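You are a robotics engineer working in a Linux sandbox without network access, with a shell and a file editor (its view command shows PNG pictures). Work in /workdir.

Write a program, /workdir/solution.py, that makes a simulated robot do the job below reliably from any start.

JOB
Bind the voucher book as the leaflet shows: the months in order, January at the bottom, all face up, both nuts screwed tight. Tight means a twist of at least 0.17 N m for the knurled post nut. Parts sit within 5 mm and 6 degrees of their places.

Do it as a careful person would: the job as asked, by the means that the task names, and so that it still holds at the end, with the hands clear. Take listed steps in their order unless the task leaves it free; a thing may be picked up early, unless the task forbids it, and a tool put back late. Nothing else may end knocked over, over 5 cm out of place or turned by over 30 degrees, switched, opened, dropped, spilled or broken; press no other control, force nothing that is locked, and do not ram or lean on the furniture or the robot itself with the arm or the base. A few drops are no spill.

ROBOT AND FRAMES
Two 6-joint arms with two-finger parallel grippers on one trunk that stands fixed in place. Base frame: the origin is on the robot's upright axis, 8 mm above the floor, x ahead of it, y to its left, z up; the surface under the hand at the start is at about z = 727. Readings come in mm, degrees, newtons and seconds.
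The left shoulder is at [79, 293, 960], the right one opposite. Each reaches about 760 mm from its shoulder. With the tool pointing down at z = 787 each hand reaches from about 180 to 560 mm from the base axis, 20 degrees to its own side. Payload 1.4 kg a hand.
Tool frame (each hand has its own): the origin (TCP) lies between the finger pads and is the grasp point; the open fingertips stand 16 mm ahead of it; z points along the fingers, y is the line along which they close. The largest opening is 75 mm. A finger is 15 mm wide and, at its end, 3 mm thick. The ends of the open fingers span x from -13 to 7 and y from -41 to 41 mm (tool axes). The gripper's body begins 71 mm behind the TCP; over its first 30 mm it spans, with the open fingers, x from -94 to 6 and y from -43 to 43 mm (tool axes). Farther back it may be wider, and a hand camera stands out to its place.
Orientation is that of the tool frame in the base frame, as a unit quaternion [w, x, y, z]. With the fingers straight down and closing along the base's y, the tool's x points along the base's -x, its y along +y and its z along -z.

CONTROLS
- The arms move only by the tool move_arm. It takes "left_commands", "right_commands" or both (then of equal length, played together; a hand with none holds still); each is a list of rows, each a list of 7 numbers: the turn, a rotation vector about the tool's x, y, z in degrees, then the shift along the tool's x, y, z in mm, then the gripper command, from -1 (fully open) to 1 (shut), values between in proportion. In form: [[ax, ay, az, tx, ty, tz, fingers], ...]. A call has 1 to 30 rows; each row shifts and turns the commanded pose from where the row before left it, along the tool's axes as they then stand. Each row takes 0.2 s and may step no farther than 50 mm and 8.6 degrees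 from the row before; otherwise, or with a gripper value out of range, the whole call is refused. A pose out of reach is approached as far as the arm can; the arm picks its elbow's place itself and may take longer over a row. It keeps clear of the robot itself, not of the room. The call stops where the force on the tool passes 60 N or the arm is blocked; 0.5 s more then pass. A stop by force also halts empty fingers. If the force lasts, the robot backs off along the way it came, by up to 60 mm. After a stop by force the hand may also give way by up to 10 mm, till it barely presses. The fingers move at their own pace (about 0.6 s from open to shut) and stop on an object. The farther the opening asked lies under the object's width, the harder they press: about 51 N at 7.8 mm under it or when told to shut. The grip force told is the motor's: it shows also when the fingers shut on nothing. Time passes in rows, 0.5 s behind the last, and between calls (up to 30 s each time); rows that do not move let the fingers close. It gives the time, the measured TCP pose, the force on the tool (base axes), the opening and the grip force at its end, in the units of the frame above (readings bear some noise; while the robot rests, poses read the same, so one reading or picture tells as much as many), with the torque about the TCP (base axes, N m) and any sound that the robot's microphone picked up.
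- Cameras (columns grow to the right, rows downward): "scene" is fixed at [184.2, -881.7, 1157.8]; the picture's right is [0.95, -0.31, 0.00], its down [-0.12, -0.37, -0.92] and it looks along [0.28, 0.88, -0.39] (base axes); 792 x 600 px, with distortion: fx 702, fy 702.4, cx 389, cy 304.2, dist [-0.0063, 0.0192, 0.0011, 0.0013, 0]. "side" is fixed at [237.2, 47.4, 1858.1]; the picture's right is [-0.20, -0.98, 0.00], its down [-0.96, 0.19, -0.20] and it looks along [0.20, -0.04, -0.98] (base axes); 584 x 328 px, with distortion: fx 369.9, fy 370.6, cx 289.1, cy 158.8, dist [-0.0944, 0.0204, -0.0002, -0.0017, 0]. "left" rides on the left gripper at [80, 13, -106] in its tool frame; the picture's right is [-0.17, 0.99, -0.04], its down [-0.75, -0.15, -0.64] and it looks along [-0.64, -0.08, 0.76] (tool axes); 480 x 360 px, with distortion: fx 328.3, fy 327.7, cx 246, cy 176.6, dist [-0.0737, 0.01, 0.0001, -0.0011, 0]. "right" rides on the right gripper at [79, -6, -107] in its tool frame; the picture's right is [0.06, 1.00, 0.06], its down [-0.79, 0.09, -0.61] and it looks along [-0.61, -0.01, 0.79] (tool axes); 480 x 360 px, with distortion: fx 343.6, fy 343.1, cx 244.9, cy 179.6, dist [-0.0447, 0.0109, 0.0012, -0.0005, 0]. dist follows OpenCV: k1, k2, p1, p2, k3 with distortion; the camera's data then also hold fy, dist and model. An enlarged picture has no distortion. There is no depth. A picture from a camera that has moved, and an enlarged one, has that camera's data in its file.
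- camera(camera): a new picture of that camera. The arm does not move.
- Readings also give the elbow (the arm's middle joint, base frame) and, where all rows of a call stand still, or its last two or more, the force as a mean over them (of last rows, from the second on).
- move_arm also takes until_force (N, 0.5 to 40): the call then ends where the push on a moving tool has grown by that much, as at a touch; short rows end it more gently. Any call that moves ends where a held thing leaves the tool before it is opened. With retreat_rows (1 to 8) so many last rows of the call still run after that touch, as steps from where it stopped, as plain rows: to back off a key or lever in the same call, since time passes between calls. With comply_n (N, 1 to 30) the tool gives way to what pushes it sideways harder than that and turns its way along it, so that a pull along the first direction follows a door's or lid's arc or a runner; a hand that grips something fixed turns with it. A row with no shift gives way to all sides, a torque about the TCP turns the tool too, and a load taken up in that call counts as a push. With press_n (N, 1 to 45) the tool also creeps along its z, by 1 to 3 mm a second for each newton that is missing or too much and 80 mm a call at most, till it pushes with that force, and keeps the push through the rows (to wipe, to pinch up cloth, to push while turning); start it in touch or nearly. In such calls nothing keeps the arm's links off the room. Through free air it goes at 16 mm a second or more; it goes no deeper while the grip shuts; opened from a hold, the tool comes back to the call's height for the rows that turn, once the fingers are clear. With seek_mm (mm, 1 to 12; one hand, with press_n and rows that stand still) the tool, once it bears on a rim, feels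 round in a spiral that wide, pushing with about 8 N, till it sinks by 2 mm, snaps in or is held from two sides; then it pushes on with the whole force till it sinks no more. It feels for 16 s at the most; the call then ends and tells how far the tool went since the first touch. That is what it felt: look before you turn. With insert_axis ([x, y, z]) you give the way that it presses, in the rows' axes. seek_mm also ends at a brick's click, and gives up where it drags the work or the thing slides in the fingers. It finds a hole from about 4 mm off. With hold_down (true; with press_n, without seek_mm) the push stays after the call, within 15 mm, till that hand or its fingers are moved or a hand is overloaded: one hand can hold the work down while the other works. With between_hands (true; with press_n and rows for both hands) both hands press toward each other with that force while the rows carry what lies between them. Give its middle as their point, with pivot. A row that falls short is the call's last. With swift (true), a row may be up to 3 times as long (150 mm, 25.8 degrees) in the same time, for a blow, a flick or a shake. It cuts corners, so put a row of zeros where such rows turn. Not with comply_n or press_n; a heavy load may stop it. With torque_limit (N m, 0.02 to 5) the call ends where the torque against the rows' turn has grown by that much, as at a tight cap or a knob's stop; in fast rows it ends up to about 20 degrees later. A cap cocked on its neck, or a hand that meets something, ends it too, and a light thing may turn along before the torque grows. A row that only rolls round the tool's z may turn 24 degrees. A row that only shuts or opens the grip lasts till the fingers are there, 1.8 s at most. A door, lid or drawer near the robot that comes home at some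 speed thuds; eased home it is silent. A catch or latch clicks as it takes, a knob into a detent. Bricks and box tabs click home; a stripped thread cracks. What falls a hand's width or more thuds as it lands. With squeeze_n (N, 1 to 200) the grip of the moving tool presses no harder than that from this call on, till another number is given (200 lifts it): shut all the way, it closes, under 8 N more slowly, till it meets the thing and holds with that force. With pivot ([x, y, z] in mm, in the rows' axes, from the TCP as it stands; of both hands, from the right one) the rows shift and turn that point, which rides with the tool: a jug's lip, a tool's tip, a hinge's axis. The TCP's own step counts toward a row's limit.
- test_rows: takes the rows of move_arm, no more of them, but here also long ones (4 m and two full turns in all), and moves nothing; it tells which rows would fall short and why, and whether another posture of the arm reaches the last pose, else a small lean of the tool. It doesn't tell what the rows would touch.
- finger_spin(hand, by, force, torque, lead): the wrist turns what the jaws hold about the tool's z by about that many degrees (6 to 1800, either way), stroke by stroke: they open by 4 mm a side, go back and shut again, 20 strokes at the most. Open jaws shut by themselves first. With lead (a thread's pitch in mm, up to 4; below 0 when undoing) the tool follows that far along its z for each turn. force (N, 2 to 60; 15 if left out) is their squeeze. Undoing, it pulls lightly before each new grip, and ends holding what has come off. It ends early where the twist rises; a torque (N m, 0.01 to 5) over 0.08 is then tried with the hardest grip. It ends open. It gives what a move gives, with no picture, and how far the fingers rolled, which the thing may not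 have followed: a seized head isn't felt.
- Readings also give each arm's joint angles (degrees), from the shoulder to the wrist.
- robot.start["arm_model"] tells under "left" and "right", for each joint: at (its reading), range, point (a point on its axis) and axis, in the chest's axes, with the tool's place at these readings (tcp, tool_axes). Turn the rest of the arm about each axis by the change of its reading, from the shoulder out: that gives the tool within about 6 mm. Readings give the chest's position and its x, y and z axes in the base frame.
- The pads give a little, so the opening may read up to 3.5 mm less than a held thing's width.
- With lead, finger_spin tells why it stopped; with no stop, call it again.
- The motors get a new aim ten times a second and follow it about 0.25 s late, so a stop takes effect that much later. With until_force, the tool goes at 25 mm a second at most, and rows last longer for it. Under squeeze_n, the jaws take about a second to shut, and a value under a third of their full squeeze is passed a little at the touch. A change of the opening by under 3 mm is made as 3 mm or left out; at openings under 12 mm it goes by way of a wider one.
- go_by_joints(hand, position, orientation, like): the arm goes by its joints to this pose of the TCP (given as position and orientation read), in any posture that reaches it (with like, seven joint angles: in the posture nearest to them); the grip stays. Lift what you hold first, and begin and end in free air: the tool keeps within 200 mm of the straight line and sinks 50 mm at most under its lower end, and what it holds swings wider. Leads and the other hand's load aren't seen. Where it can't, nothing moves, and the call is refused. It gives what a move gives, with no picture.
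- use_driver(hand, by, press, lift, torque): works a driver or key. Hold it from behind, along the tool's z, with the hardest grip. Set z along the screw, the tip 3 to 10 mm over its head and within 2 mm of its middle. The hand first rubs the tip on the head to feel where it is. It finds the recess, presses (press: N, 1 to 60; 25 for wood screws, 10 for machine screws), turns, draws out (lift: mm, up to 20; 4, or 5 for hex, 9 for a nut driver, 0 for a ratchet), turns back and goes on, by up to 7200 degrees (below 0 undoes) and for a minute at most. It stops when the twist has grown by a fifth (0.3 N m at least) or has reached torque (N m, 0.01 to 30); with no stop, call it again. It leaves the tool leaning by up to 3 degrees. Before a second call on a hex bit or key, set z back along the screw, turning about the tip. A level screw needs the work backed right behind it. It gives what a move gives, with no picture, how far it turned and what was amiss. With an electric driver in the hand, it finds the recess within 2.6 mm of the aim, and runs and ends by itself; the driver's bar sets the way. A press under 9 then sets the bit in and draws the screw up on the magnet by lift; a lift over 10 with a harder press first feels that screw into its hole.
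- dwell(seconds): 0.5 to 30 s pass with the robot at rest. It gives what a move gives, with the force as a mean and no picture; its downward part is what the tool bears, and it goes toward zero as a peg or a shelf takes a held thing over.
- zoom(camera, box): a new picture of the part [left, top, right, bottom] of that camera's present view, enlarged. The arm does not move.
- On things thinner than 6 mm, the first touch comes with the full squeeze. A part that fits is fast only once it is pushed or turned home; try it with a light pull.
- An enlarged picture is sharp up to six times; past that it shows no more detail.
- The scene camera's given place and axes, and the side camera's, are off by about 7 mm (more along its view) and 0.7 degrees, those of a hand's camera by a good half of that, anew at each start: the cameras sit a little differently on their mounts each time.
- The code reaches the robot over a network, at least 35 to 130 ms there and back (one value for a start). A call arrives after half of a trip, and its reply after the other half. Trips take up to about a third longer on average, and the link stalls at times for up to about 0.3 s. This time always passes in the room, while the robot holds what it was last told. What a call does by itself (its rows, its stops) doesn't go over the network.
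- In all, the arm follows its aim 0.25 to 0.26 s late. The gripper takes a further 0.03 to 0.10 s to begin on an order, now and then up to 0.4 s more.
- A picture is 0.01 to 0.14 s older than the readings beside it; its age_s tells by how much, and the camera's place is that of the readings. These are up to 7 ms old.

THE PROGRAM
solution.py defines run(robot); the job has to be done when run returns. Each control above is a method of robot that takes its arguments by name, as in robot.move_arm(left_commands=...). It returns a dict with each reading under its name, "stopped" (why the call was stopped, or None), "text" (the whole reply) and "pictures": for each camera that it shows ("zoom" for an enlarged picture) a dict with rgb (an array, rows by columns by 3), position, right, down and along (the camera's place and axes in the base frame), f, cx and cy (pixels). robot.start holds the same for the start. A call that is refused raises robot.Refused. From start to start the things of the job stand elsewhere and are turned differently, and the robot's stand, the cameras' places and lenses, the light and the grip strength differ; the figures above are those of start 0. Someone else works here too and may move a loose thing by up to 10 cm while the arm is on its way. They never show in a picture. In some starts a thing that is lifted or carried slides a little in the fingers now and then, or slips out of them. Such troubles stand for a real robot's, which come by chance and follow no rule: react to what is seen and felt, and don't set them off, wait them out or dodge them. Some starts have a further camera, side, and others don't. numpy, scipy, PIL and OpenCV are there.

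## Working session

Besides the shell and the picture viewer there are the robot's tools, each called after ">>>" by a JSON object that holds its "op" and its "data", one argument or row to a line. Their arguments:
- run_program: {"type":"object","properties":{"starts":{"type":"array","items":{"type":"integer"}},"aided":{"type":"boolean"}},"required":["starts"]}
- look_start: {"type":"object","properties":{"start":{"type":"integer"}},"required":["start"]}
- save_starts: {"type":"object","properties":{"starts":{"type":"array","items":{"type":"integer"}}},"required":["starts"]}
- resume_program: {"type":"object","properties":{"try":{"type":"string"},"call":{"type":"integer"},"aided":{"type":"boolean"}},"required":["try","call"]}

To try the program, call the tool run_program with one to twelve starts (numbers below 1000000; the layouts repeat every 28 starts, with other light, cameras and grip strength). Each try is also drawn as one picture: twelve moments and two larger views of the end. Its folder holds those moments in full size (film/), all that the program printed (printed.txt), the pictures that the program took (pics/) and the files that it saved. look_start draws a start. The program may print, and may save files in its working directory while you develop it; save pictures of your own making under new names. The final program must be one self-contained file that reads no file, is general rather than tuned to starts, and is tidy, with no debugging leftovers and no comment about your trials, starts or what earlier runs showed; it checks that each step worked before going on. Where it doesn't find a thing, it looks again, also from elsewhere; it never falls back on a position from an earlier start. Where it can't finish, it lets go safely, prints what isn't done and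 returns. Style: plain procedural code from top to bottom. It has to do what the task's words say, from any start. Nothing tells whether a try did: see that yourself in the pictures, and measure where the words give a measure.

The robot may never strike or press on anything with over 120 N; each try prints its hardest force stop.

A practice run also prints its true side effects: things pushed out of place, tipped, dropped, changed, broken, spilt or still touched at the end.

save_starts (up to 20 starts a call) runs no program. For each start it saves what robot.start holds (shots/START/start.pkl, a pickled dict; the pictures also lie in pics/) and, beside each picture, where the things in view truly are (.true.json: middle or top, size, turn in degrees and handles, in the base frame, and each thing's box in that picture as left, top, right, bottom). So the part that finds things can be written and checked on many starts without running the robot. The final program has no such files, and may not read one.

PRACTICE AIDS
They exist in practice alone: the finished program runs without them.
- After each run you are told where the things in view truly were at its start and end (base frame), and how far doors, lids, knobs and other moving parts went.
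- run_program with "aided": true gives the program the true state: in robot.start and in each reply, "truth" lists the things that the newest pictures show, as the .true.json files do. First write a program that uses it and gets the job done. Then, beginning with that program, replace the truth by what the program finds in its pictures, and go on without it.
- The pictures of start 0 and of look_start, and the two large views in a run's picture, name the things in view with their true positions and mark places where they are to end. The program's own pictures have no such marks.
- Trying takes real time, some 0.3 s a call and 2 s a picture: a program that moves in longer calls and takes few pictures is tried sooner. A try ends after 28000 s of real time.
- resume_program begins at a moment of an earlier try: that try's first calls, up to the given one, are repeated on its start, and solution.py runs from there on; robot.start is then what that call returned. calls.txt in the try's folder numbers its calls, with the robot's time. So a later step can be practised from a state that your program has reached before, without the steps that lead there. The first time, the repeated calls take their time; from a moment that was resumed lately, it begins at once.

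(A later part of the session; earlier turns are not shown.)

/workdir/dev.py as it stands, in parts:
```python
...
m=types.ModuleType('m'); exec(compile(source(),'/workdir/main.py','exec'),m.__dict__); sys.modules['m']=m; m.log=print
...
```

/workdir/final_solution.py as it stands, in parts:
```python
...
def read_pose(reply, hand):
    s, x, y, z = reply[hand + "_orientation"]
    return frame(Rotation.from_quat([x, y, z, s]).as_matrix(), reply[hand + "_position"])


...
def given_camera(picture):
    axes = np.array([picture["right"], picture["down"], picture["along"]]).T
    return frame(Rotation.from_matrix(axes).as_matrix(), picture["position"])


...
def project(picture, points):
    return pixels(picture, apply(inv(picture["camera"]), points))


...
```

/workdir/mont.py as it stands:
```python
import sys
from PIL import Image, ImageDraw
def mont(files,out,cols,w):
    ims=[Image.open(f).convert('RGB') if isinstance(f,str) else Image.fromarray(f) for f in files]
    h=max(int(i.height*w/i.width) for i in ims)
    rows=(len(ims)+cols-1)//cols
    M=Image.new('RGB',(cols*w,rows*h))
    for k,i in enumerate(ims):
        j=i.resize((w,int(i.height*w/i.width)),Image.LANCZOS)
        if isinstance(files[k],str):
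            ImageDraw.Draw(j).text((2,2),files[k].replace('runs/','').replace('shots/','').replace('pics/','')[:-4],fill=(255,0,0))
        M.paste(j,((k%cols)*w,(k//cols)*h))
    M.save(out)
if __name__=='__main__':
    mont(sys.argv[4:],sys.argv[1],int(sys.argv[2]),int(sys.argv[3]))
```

View /workdir/v/last072.jpg

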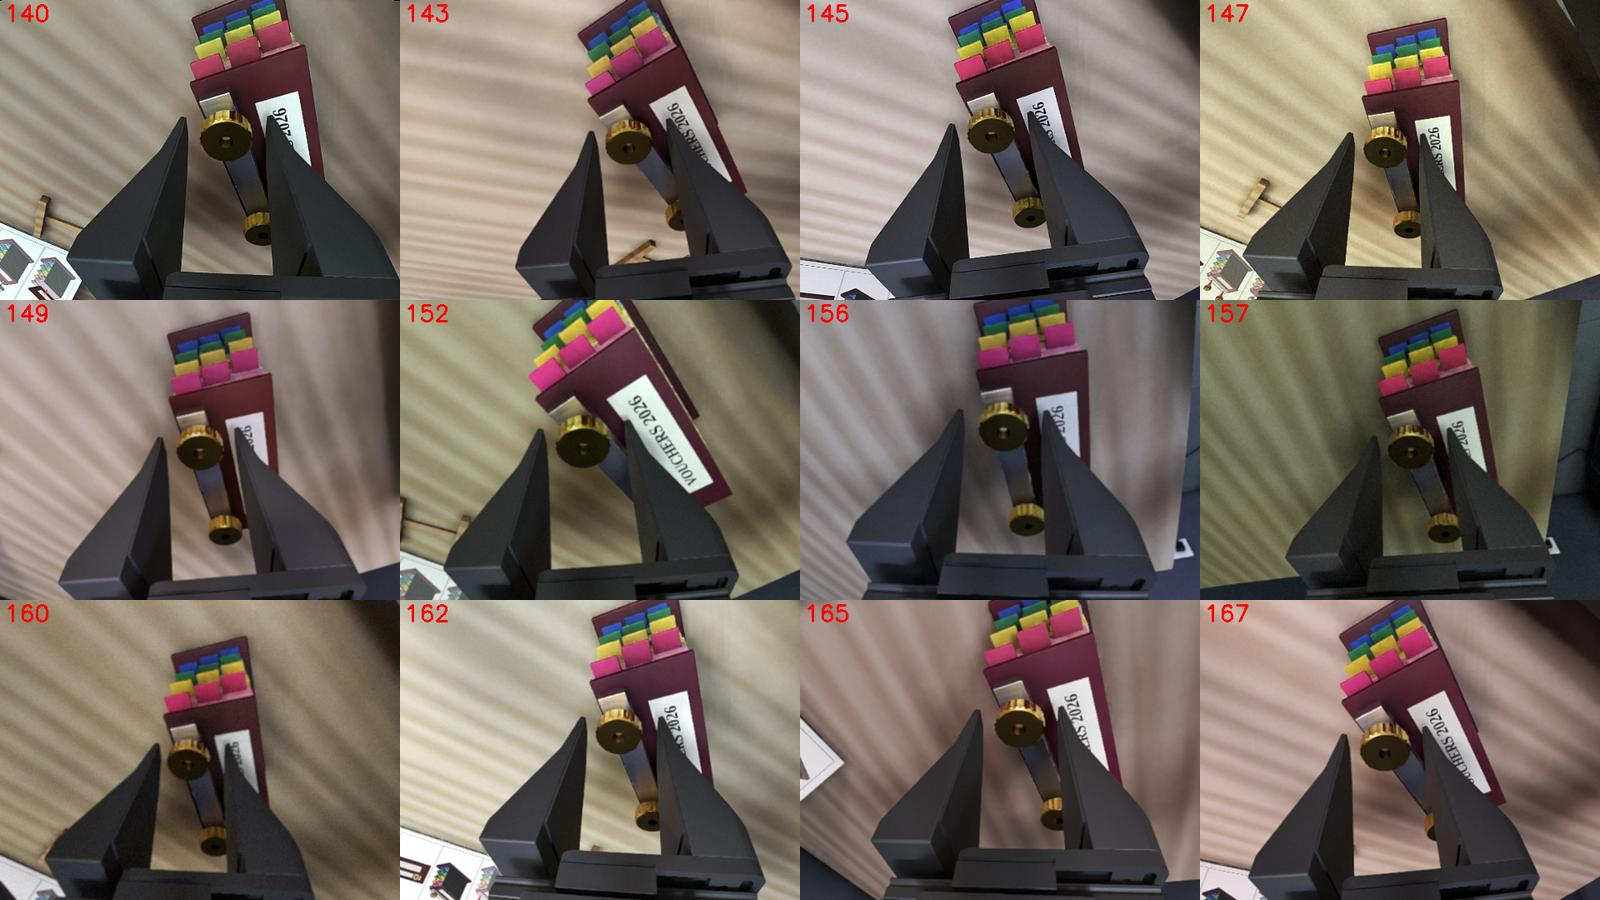

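View /workdir/v/k165.jpg

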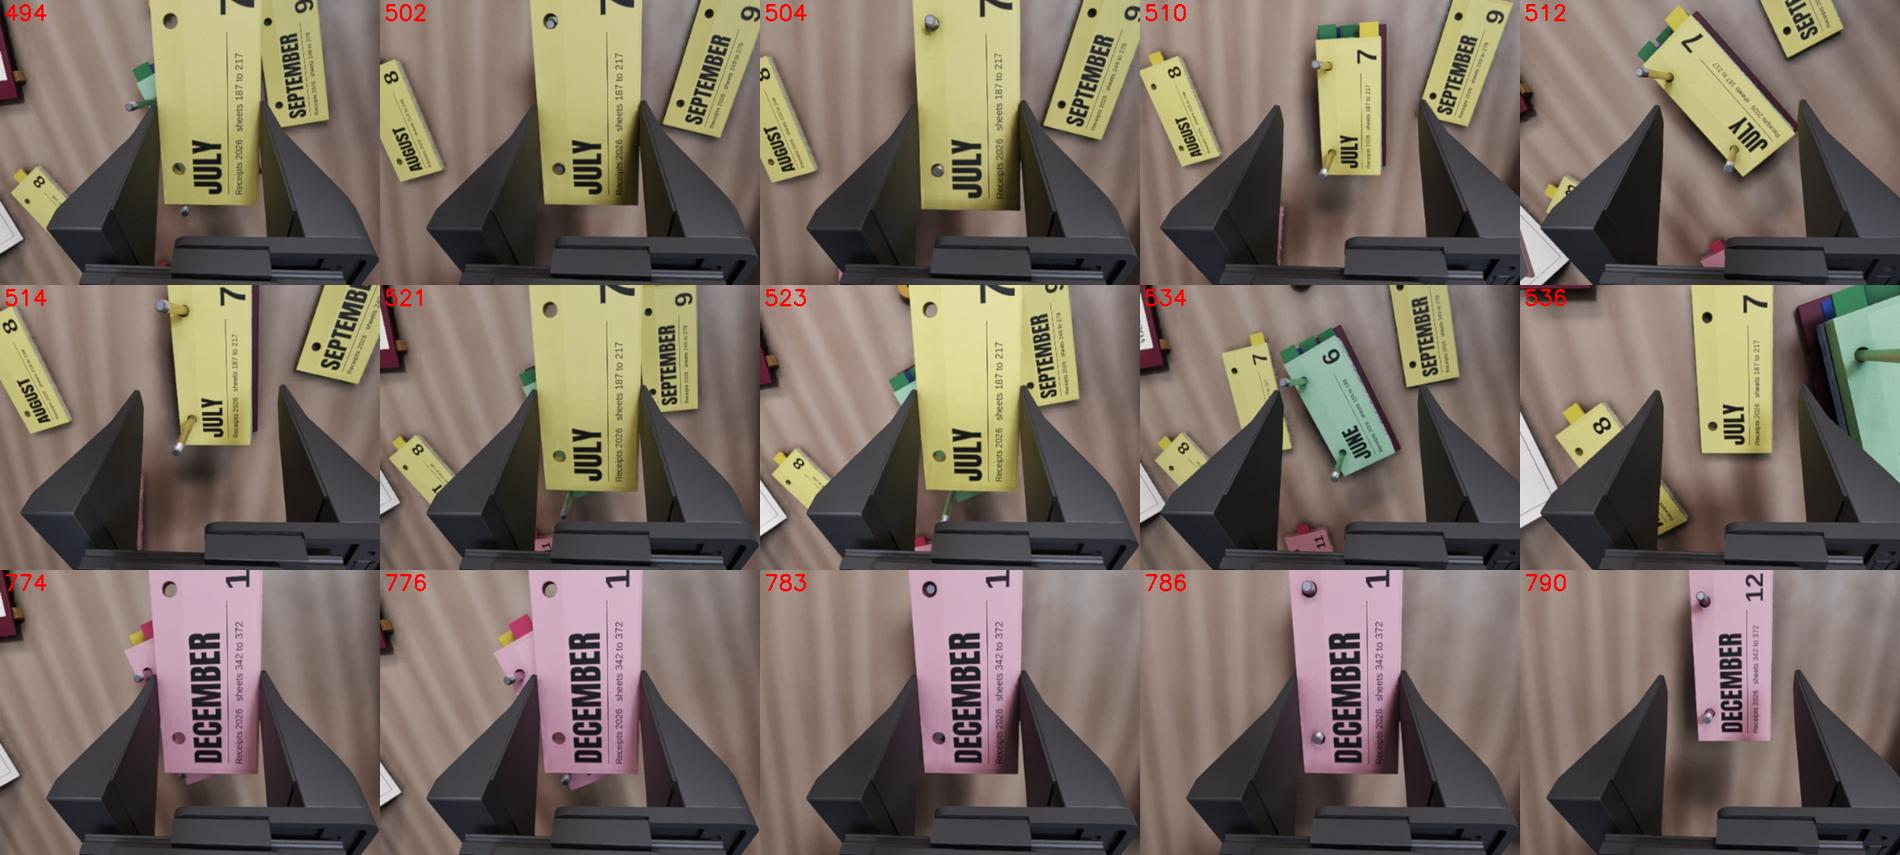

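```bash
cd /workdir && cat > solution.py <<'F'
import sys; sys.path.insert(0,'/workdir')
from dev import *
def show(r): print({k:v for k,v in r.items() if k.startswith('left_') or k in('stopped','clock')})
def run(robot):
    r=robot.start;show(r);print(r['text'][:400])
    robot.camera(camera='left');p=robot.camera(camera='scene')['pictures']['scene'];p['camera']=m.given_camera(p)
    u=m.project(p,np.array(r['left_position'])+[0,0,30]);robot.zoom(camera='scene',box=[int(v) for v in (*(u-[120,90]),*(u+[120,90]))])
    for k in range(3):
        up=m.read_pose(r,'left')[:3,:3].T@[0,0,10.]
        r=robot.move_arm(left_commands=[[0,0,0,*up.tolist(),float(1-2*70/75)]]);show(r)
F
```

```text
(no output)
```

>>> {"op": "resume_program", "data": {
  "try": "072_start165",
  "call": 460
}}

```text
start 165: the program ran to its end; ended at 777 s after 6 calls; force stops 0; side effects: none; picture: runs/073_start165/film.png
truly, at the start (base frame, mm): voucher book back middle [480.0, 169.0, 801.0], turned -84.0 degrees; january receipt bundle middle [545.0, 12.0, 744.0], turned -76.0 degrees; february receipt bundle middle [535.0, 580.0, 744.0], turned -77.0 degrees; march receipt bundle middle [364.0, -132.0, 744.0], turned -71.0 degrees; april receipt bundle middle [462.0, 363.0, 744.0], turned -80.0 degrees; may receipt bundle middle [696.0, -173.0, 744.0], turned -56.0 degrees; june receipt bundle middle [258.0, 484.0, 744.0], turned -43.0 degrees; july receipt bundle middle [441.0, -48.0, 744.0], turned -76.0 degrees; august receipt bundle middle [562.0, 390.0, 744.0], turned -59.0 degrees; september receipt bundle middle [272.0, 258.0, 744.0], turned -89.0 degrees; october receipt bundle middle [583.0, -214.0, 744.0], turned -73.0 degrees; november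 receipt bundle middle [442.0, 539.0, 744.0], turned -84.0 degrees; december receipt bundle middle [641.0, 21.0, 744.0], turned -63.0 degrees; voucher book cover middle [587.0, 177.0, 754.0], turned -94.0 degrees; clamp bar middle [663.0, 176.0, 755.0], turned 81.0 degrees; knurled post nut middle [384.0, 184.0, 747.0], turned -99.0 degrees
truly, at the end (base frame, mm): voucher book back middle [366.0, 326.0, 801.0], turned -74.0 degrees; january receipt bundle middle [364.0, 325.0, 751.0], turned -74.0 degrees; february receipt bundle middle [365.0, 325.0, 759.0], turned -74.0 degrees; march receipt bundle middle [363.0, 325.0, 767.0], turned -74.0 degrees; april receipt bundle middle [364.0, 325.0, 774.0], turned -74.0 degrees; may receipt bundle middle [364.0, 325.0, 782.0], turned -74.0 degrees; june receipt bundle middle [363.0, 325.0, 790.0], turned -73.0 degrees; july receipt bundle middle [365.0, 326.0, 798.0], turned -74.0 degrees; august receipt bundle middle [562.0, 390.0, 744.0], turned -59.0 degrees; september receipt bundle middle [272.0, 258.0, 744.0], turned -89.0 degrees; october receipt bundle middle [583.0, -214.0, 744.0], turned -73.0 degrees; november receipt bundle middle [442.0, 539.0, 744.0], turned -84.0 degrees; december receipt bundle middle [641.0, 21.0, 744.0], turned -63.0 degrees; voucher book cover middle [587.0, 177.0, 754.0], turned -94.0 degrees; clamp bar middle [663.0, 176.0, 755.0], turned 81.0 degrees; knurled post nut middle [384.0, 184.0, 747.0], turned -99.0 degrees
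{'stopped': None, 'clock': 773.8, 'left_position': [358.8, 316.7, 898.2], 'left_orientation': [0.136, 0.761, -0.605, 0.191], 'left_wrist_force': [0.4, 0.2, 0.2], 'left_mean force': [0.31, 0.04, -0.26], 'left_moment': [-0.01, -0.02, -0.01], 'left_opening': 69.4, 'left_finger_force': 0.1, 'left_joint angles': [-25.4, 13.3, 0.0, 118.1, 53.3, 63.2, 76.6], 'left_elbow': [133.1, 335.0, 1217.1]}
clock: 773.8
left_position: [358.8, 316.7, 898.2]
left_orientation: [0.136, 0.761, -0.605, 0.191]
left_wrist_force: [0.4, 0.2, 0.2]
left_mean force: [0.31, 0.04, -0.26]
left_moment: [-0.01, -0.02, -0.01]
left_opening: 69.4
left_finger_force: 0.1
left_joint angles: [-25.4, 13.3, 0.0, 118.1, 53.3, 63.2, 76.6]
left_elbow: [133.1, 335.0, 1217.1]
right_position: [285.2, -411.9, 967.3]
right_orientation
{'stopped': None, 'clock': 774.9, 'left_position': [358.9, 316.0, 906.9], 'left_orientation': [0.137, 0.761, -0.605, 0.19], 'left_wrist_force': [0.0, 0.6, -0.9], 'left_moment': [-0.01, 0.0, -0.01], 'left_opening': 69.4, 'left_finger_force': 0.1, 'left_joint angles': [-25.3, 12.5, 0.0, 117.0, 55.4, 63.2, 76.6], 'left_elbow': [130.0, 333.0, 1217.8]}
{'stopped': None, 'clock': 775.7, 'left_position': [358.9, 316.5, 917.0], 'left_orientation': [0.137, 0.761, -0.605, 0.19], 'left_wrist_force': [0.9, 0.2, -1.9], 'left_moment': [-0.02, -0.03, 0.02], 'left_opening': 69.4, 'left_finger_force': 0.0, 'left_joint angles': [-25.3, 11.5, 0.0, 115.6, 57.7, 63.2, 76.6], 'left_elbow': [125.9, 331.1, 1219.0]}
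{'stopped': None, 'clock': 776.5, 'left_position': [359.1, 316.7, 926.5], 'left_orientation': [0.137, 0.761, -0.604, 0.19], 'left_wrist_force': [0.2, -0.4, -1.8], 'left_moment': [0.02, 0.01, 0.01], 'left_opening': 69.4, 'left_finger_force': 0.0, 'left_joint angles': [-25.4, 10.8, 0.0, 114.1, 59.9, 63.2, 76.6], 'left_elbow': [123.1, 330.1, 1219.1]}
```

```bash
cd /workdir && cp bak/final_072.py solution.py && cmp solution.py runs/072_start165/solution.py && d=$(ls -d runs/07*_start165 | tail -1) && echo $d && ls $d/pics | sort -n | tail -8
```

```text
runs/073_start165
508_left.json
508_left.png
509_scene.json
509_scene.png
510_zoom.json
510_zoom.png
```

```bash
cd /workdir && python - <<'F'
from mont import mont
import cv2
mont([cv2.imread(f'runs/073_start165/pics/{n}.png')[...,::-1].copy() for n in ('508_left','510_zoom')],'v/k165b.jpg',2,760)
F
sed -n 455,468p runs/072_start165/calls.txt
```

```text
455 765.8 s move_arm
456 765.8 s camera
457 770.1 s move_arm
458 770.2 s camera
459 772.4 s move_arm
460 773.8 s move_arm
461 774.6 s move_arm
462 775.4 s move_arm
463 776.7 s move_arm
464 776.8 s camera
465 781.0 s move_arm
466 781.0 s camera
467 785.3 s move_arm
468 785.4 s camera
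```

View /workdir/v/k165b.jpg

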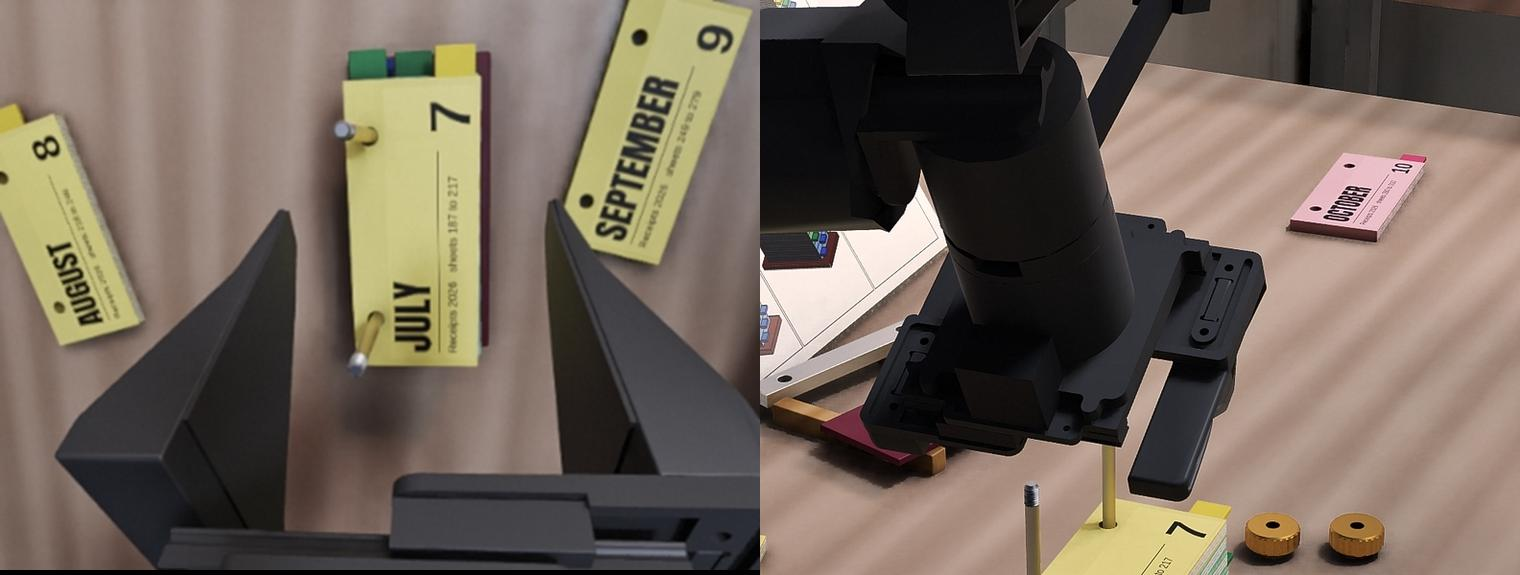

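```bash
cd /workdir && python - <<'F'
import glob,os
L=[l.split() for l in open('runs/072_start165/calls.txt')]
P=sorted((int(os.path.basename(f).split('_')[0]) for f in glob.glob('runs/072_start165/pics/*.png')))[4:]
it=iter(P);t0=0;s=''
for l in L:
    t=float(l[1]);n=next(it) if l[3] in('camera','zoom') else None
    if int(l[0])>463:
        s+= (f'\n#{l[0]} pic{n}: ' if l[3]=='camera' else 'z ' if n else f'{t-t0:.1f}{"" if l[3]=="move_arm" else l[3]} ')
    t0=t
print(s)
F
cat src/ii_nuts.py
```

```text
#464 pic510: 4.2 
#466 pic512: 4.3 
#468 pic514: 2.9 0.8 1.2 2.5 2.0 1.6 
#475 pic521: 1.0 
#477 pic523: z z 1.0 4.1 1.6 1.6 1.0 0.8 3.9 
#487 pic534: 4.2 
#489 pic536: 1.3 0.8 1.4 0.8 0.8 2.0 1.2 3.8 
#498 pic545: 1.3 
#500 pic547: z z 1.4 0.8 0.8 4.2 
#507 pic554: 1.4 1.5 
#510 pic557: z z 1.4 0.8 0.8 4.2 
#517 pic564: 4.2 
#519 pic567: 1.9 1.6 
#522 pic570: z z 1.4 0.8 0.8 4.2 
#529 pic577: 4.2 
#531 pic579: 2.3 1.5 1.6 
#535 pic583: 4.3 
#537 pic585: 1.2 0.8 1.2 0.9 0.8 2.0 1.2 4.8 
#546 pic594: 1.0 
#548 pic596: z z 1.5 0.8 0.8 4.2 
#555 pic604: 1.5 1.5 
#558 pic607: z z 1.4 0.8 0.8 4.2 
#565 pic614: 4.3 
#567 pic616: 2.3 1.4 1.6 
#571 pic620: 3.1 
#573 pic622: 1.3 0.9 0.8 0.8 1.4 
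#579 pic628: 1.2 0.9 1.2 0.8 2.0 1.2 2.6 
#587 pic636: 1.1 
#589 pic638: z z 1.4 0.8 0.8 4.2 
#596 pic646: 4.2 
#598 pic648: 1.9 1.4 1.4 
#602 pic652: 4.0 5.3 
#605 pic655: 7.1 1.1 1.0 1.4 0.7 2.0 1.4 2.6 1.5 1.4 1.0 6.6 0.8 6.6 0.8 
#621 pic672: 1.2 0.9 1.2 0.8 2.5 1.2 6.8 0.8 
#630 pic681: 1.2 
#632 pic683: z z 1.5 0.8 0.8 4.2 
#639 pic690: 1.5 1.6 
#642 pic693: z z 1.5 0.8 0.8 4.2 
#649 pic700: 4.2 
#651 pic702: 1.7 1.4 1.4 
#655 pic706: 7.5 4.0 
#658 pic710: 7.4 1.4 0.8 1.2 0.8 0.8 0.8 2.0 1.2 2.6 1.4 1.4 1.0 1.4 
#673 pic725: 1.1 0.8 1.3 0.8 0.8 2.0 1.2 4.0 
#682 pic734: 2.3 
#684 pic736: z z 1.6 0.8 0.8 4.2 
#691 pic743: 4.5 
#693 pic745: 1.6 1.4 1.2 
#697 pic750: 6.5 
#699 pic752: 6.6 0.8 1.4 0.8 0.9 0.7 0.8 2.6 1.2 2.2 1.4 1.6 1.0 6.4 
#714 pic767: 1.2 0.8 1.2 2.0 1.2 6.5 
#721 pic774: 1.2 
#723 pic776: z z 1.4 0.8 0.8 4.2 
#730 pic783: 4.3 
#732 pic786: 1.1 1.4 1.2 
#736 pic790: 7.7 4.8 
#739 pic793: 1.8 6.6 1.0 0.8 1.2 1.0 1.0 1.0 1.0 1.0 1.0 1.1 1.0 0.7 1.0 2.4 
#756 pic810: 2.3 0.8 1.4 0.8 0.8 2.2 1.2 1.0 1.5 1.4 1.0 1.4 
#769 pic823: 1.3 0.8 1.2 0.8 2.2 1.2 4.9 
#777 pic832: 1.1 
#779 pic834: z z 1.4 0.8 0.8 4.2 
#786 pic841: 4.3 
#788 pic843: 1.2 1.4 1.3 
#792 pic847: 5.5 
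#794 pic849: 2.6 1.9 0.9 1.2 1.0 1.0 1.0 1.0 1.0 1.0 1.0 1.0 1.0 1.0 0.8 1.0 7.2 2.0 
#813 pic868: 7.6 0.8 1.4 0.8 0.8 0.8 0.8 1.8 1.2 1.2 2.0 1.5 1.0 5.8 
#828 pic884: 1.2 0.8 1.4 2.0 1.2 3.9 
#835 pic891: z z 1.6 
#839 pic895: z z z z 1.3 0.8 0.8 4.2 
#848 pic904: z z 4.6 
#852 pic908: z z 1.3 1.4 1.0 
#858 pic914: 1.7 
#860 pic916: 5.9 
#862 pic918: 1.5 0.8 1.2 2.0 1.2 
#868 pic924: z 5.7 1.0 
#872 pic929: z z 1.0 0.8 0.8 0.8 4.3 0.8 3.6 1.0 0.8 1.8 2.6 
#886 pic943: z 3.6 2.8 
#890 pic947: z 3.7 2.9 
#894 pic951: z 3.6 2.8 
#898 pic955: z 3.6 2.8 
#902 pic959: z 3.7 2.8 
#906 pic963: z 3.6 2.9 
#910 pic967: z 3.6 2.8 
#914 pic971: z 3.7 2.8 
#918 pic975: z 3.7 2.8 
#922 pic980: z 3.5 2.8 
#926 pic984: z 3.6 2.9 
#930 pic988: z 3.5 2.8 
#934 pic992: z 3.0 1.8 
#938 pic996: z 1.8 1.4 1.2 1.0 0.8 0.9 0.8 1.2 1.0 4.5 
#950 pic1008: 5.0 
#952 pic1010: 1.1 0.8 1.2 1.8 1.2 
#958 pic1016: z 5.3 1.2 
#962 pic1020: z z 0.8 0.8 0.8 0.8 4.2 0.8 3.6 1.2 0.8 1.0 1.4 2.6 
#977 pic1036: z 3.7 2.8 
#981 pic1040: z 3.9 2.8 
#985 pic1044: z 3.5 2.8 
#989 pic1048: z 3.6 2.8 
#993 pic1052: z 3.6 3.0 
#997 pic1056: z 3.7 2.8 
#1001 pic1060: z 3.5 2.8 
#1005 pic1064: z 3.6 2.8 
#1009 pic1068: z 3.8 2.8 
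#1013 pic1072: z 3.6 2.8 
#1017 pic1076: z 3.6 2.6 
#1021 pic1080: z 3.5 2.8 
#1025 pic1085: z 2.7 1.8 
#1029 pic1089: z 1.9 1.4 1.2 1.0 0.8 0.8 0.8 1.2 1.0 0.8 0.8 2.8 


# ---------------------------------------------------------------- the nuts

def see_nut(w, picture, guess, reach):
    """The pose of a nut near the fingers, and the enlarged picture that it is taken from."""
    for pose in [pose for _, pose in search([picture], "nut", w["scale"], guess[:3, 3], reach, most=2)] + [guess]:
        enlarged = close_up(w, picture, pose[:3, 3] - 5 * UP)
        for _ in range(2):
            result = fit([enlarged], "nut", w["scale"], pose, 1, 1.5)
            pose = result["pose"]
        log("NUT", round(result["score"], 2), (pose - guess)[:3, 3], (inv(picture["tool"]) @ pose)[:3, 3])
        if result["score"] > 0.65:
            return pose, enlarged
    raise RuntimeError("the nut isn't between the fingers")


def held_upright(w):
    """Whether the held nut has its collar down, which leaves its top plain between the bore and the rim."""
    picture = snap(w, BINDER)
    pose, enlarged = see_nut(w, picture, picture["tool"] @ w[BINDER]["held"], 9)
    spokes = np.array([np.outer(np.arange(5, 10, 0.5), rot(z=angle)[:, 0]) for angle in range(0, 360, 10)])
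    tones = sample(cv2.GaussianBlur(enlarged["tone"], (0, 0), 1.5), project(enlarged, apply(pose, spokes * w["scale"])))
    return np.median(np.abs(np.diff(tones.mean(2))).max(1)) < 0.13


def turn_over(w, name):
    """Takes the held nut to a free spot and rolls it over there, gripping it anew while it stands on its rim."""
    boxes, now = room(w, name), aimed(w, BINDER)

    def tool(spot, pitch, height):
        return tool_pose((*spot[:2, 3], w["table"] + height), bearing(spot[:3, 0]), pitch) @ frame(None, (0, 0, -9))

    w["turns"] += 1
    spot = free_spot(w, name, lambda spot: norm(difference(now, tool(spot, 0, 0))) + abs(spot[0, 3] - 480),
                     lambda spot: all(can_grip(w, BINDER, name, tool(spot, pitch, 9), boxes, 8) for pitch in (30, 0, -47)))
    if spot is None:
        raise RuntimeError("there is no room to turn the nut over")
    travel(w, BINDER, tool(spot, 0, LIFT + 9))
    straight(w, BINDER, tool(spot, 0, 8), 8)
    w["parts"][name], w[BINDER]["load"] = spot, None
    for before, after in ((8, 12.5), (12, 11)):
        fingers(w, BINDER, width_of(w, name) + 8)
        straight(w, BINDER, tool(spot, 30, before))
        fingers(w, BINDER, 0)
        follow(w, BINDER, line(tool(spot, 30, 22), tool(spot, -47, 22)) + [tool(spot, -47, after)])
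    fingers(w, BINDER, spread(w, "nut"))
    rise(w, BINDER)


def turned(w, pose, angle):
    """The tool's pose after it has turned a nut clockwise by an angle."""
    return frame(rot(z=-angle) @ pose[:3, :3], pose[:3, 3] - angle / 360 * LEAD * w["scale"] * UP)


def over_post(w, name, height, angle=0.0):
    """The tool's pose that has the held nut at a height over its post, and turned clockwise by an angle."""
    tool = nut_pose(w, post_tips(w)[NUTS.index(name)], STROKE / 2 - angle)
    underside = apply(tool @ w[BINDER]["held"], -SIZE["nut"][2] * w["scale"] * UP)
    return shifted(tool, tool[:3, 3] + height * UP - underside)


def start_nut(w, name):
    """Sets the held nut on its post, gives it half a turn and tries by a light pull whether the thread has taken."""
    arm, post = w[BINDER], NUTS.index(name)
    if w["turns"] < MOST_TURNS and not held_upright(w):
        turn_over(w, name)
        return False
    travel(w, BINDER, over_post(w, name, 22))
    for retry in range(4):
        straight(w, BINDER, over_post(w, name, 30), 5)
        free_pull = -w["reply"][BINDER + "_wrist_force"][2]
        picture, guess = snap(w, BINDER), post_tips(w)[post]
        arm["held"] = inv(picture["tool"]) @ see_nut(w, picture, picture["tool"] @ arm["held"], 9)[0]
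        tip, score = find_tip(close_up(w, picture, guess), guess, w["scale"])
        log("TIP", tip - guess, round(score, 2))
        if score < 0.27:
            break
        w["parts"]["back"] = shifted(w["parts"]["back"], tip - guess)
        for height in (18, 11, 7, 4.5):
            straight(w, BINDER, over_post(w, name, height), 15)
            trim(w, BINDER, 0.5)
        log("OVER", hole_offsets(w)[post])
        feel_down(w, over_post(w, name, 3), 6 + retry, 1.2 + 0.5 * retry)
        bear(w, BINDER, 4, 10)
        log("DOWN", hole_offsets(w)[post], w["reply"][BINDER + "_wrist_force"][2])
        pressed = (aimed(w, BINDER) - over_post(w, name, 0))[2, 3] - LEAD / 2
        follow(w, BINDER, [over_post(w, name, pressed, angle) for angle in range(12, STROKE + 1, 12)], swift=True)
        for lift in (4, 6, 8, 10):
            straight(w, BINDER, over_post(w, name, pressed + lift, STROKE), 2)
            log("PULL", free_pull, w["reply"][BINDER + "_wrist_force"][2], hole_offsets(w)[post])
            if -w["reply"][BINDER + "_wrist_force"][2] > free_pull + 2.2:
                straight(w, BINDER, over_post(w, name, pressed + 2, STROKE), 3)
                seated = here(w, BINDER) @ arm["held"]
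                let_go(w, BINDER)
                w["parts"][name] = frame(None, seated[:3, 3])
                return True
        rise(w, BINDER, 16)
        follow(w, BINDER, [over_post(w, name, 22, angle) for angle in range(STROKE, -1, -20)], swift=True)
    free_hands(w)
    look_at_book(w)
    return False


def reach_for_nut(w, name):
    """Brings the open fingers round a nut on its post, turned back for a stroke, and gives the tool's pose there."""
    def tool():
        return nut_pose(w, w["parts"][name][:3, 3] + 5.5 * UP, STROKE / 2)

    if norm(aimed(w, BINDER)[:3, 3] - tool()[:3, 3]) > 15:
        look_at_book(w)
        travel(w, BINDER, shifted(tool(), 22 * UP), spread(w, "nut"))
        w["parts"][name] = see_nut(w, snap(w, BINDER), w["parts"][name], 25)[0]
    back = STROKE / 2 - wrap(bearing(aimed(w, BINDER)[:3, 0]) - bearing(tool()[:3, 0]) + STROKE / 2)
    angles = np.linspace(back, 0, 2 + int(abs(back) / 21))[1:]
    follow(w, BINDER, [aimed(w, BINDER)] + [turned(w, tool(), angle) for angle in angles], spread(w, "nut"), swift=True)
    for _ in range(3):
        step = (see_nut(w, snap(w, BINDER), w["parts"][name], 25)[0] - w["parts"][name])[:3, 3]
        w["parts"][name] = shifted(w["parts"][name], step / 2 if norm(step) < 4 else step)
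        w["parts"]["back"] = shifted(w["parts"]["back"], off_its_post(w, name) * (1, 1, 0))
        if norm(step) < 4:
            break
        straight(w, BINDER, tool())
    return tool()


def tighten(w, name):
    """Turns a nut in small steps, pressing the book to the table; tells whether the twist was reached."""
    straight(w, BINDER, shifted(turned(w, reach_for_nut(w, name), 28), 2 * UP))
    fingers(w, BINDER, 0, squeeze_n=200)
    # Pressed any harder, the fingers would slide down the nut onto the bar.
    free, pressed, twists = aimed(w, BINDER), shifted(aimed(w, BINDER), -12 * UP), []
    straight(w, BINDER, pressed, 4)
    for angle in range(6, 55, 6):
        follow(w, BINDER, [turned(w, pressed, angle)])
        twists.append(w["reply"][BINDER + "_moment"][2])
        tight = any(sum(twists[-count:]) / count > least for count, least in TIGHT_TWISTS.items())
        if tight:
            break
    log("TWIST", twists, tight)
    follow(w, BINDER, [turned(w, free, angle - 6)] * 3, spread(w, "nut"))
    if tight:
        w["twists"][name] = max(twists)
        rise(w, BINDER)
    return tight


def screw_down(w, name):
    """Turns a nut down its thread, bearing on it so that the book stays put; tells whether it is tight on the bar."""
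    free_strokes = 0
    for _ in range(24):
        tool = reach_for_nut(w, name)
        gap = (w["parts"][name] - w["parts"]["back"])[2, 3] - (stack_height(w) + SIZE["nut"][2]) * w["scale"]
        log("GAP", round(gap, 1))
        stroke = [turned(w, shifted(tool, -(5 if angle < STROKE else 0) * UP), angle) for angle in range(0, STROKE + 1, 20)]
        if not follow(w, BINDER, [aimed(w, BINDER)] + stroke, 0, swift=True, squeeze_n=SQUEEZE["nut"], torque_limit=0.12):
            w["parts"][name] = turned(w, w["parts"][name], STROKE)
            free_strokes += 1
        elif (gap < 4 or free_strokes > 6) and tighten(w, name):
            return True
    return False
```

```bash
cd /workdir && python - <<'F'
from mont import mont
import cv2
def lab(f,t):
    im=cv2.imread(f)[...,::-1].copy();cv2.putText(im,t,(5,25),0,.9,(255,0,0),2);return im
mont([lab(f'runs/072_start165/pics/{n}_left.png',str(n)) for n in (620,622,628,636)],'v/k165c.jpg',4,440)
F
cmp solution.py runs/072_start165/solution.py && python -c "import ast;ast.parse(open('solution.py').read());print('final file in place')"; grep -nE "^(import|from) " solution.py; cat runs/072_*/printed.txt | grep -o "left the tool" | wc -l; grep -l "left the tool" runs/072_*/printed.txt | wc -l; cat runs/072_*/printed.txt | grep -o "fingers missed" | wc -l; cat runs/072_*/printed.txt | grep -oE "[0-9.]+ N m" | sort -n | sed -n '1p;$p'
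```

```text
final file in place
7:import functools
8:import itertools
9:import math
10:import re
12:import cv2
13:import numpy as np
14:from scipy.optimize import least_squares, linear_sum_assignment
15:from scipy.spatial.transform import Rotation
15
8
4
0.35 N m
0.82 N m
```

View /workdir/v/k165c.jpg

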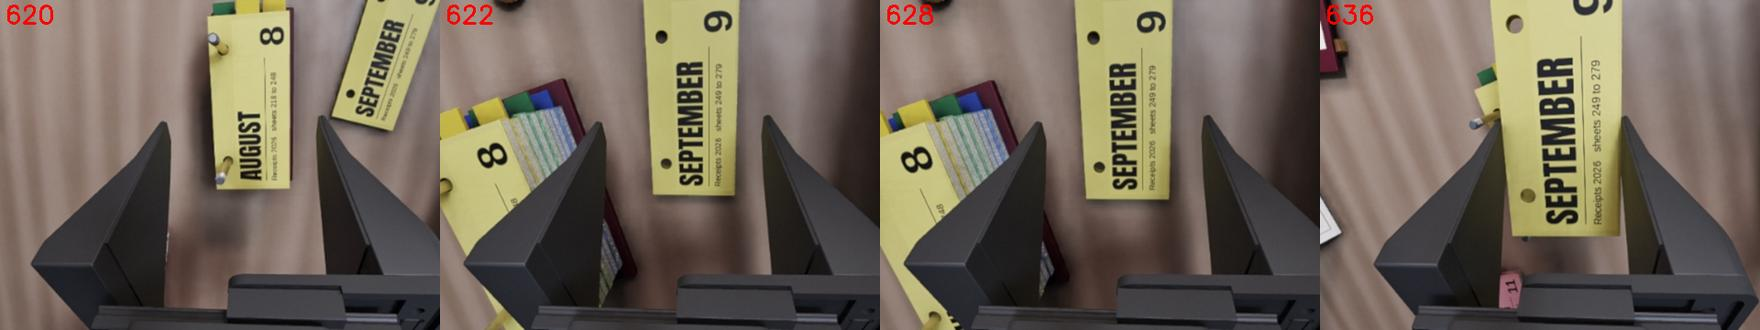

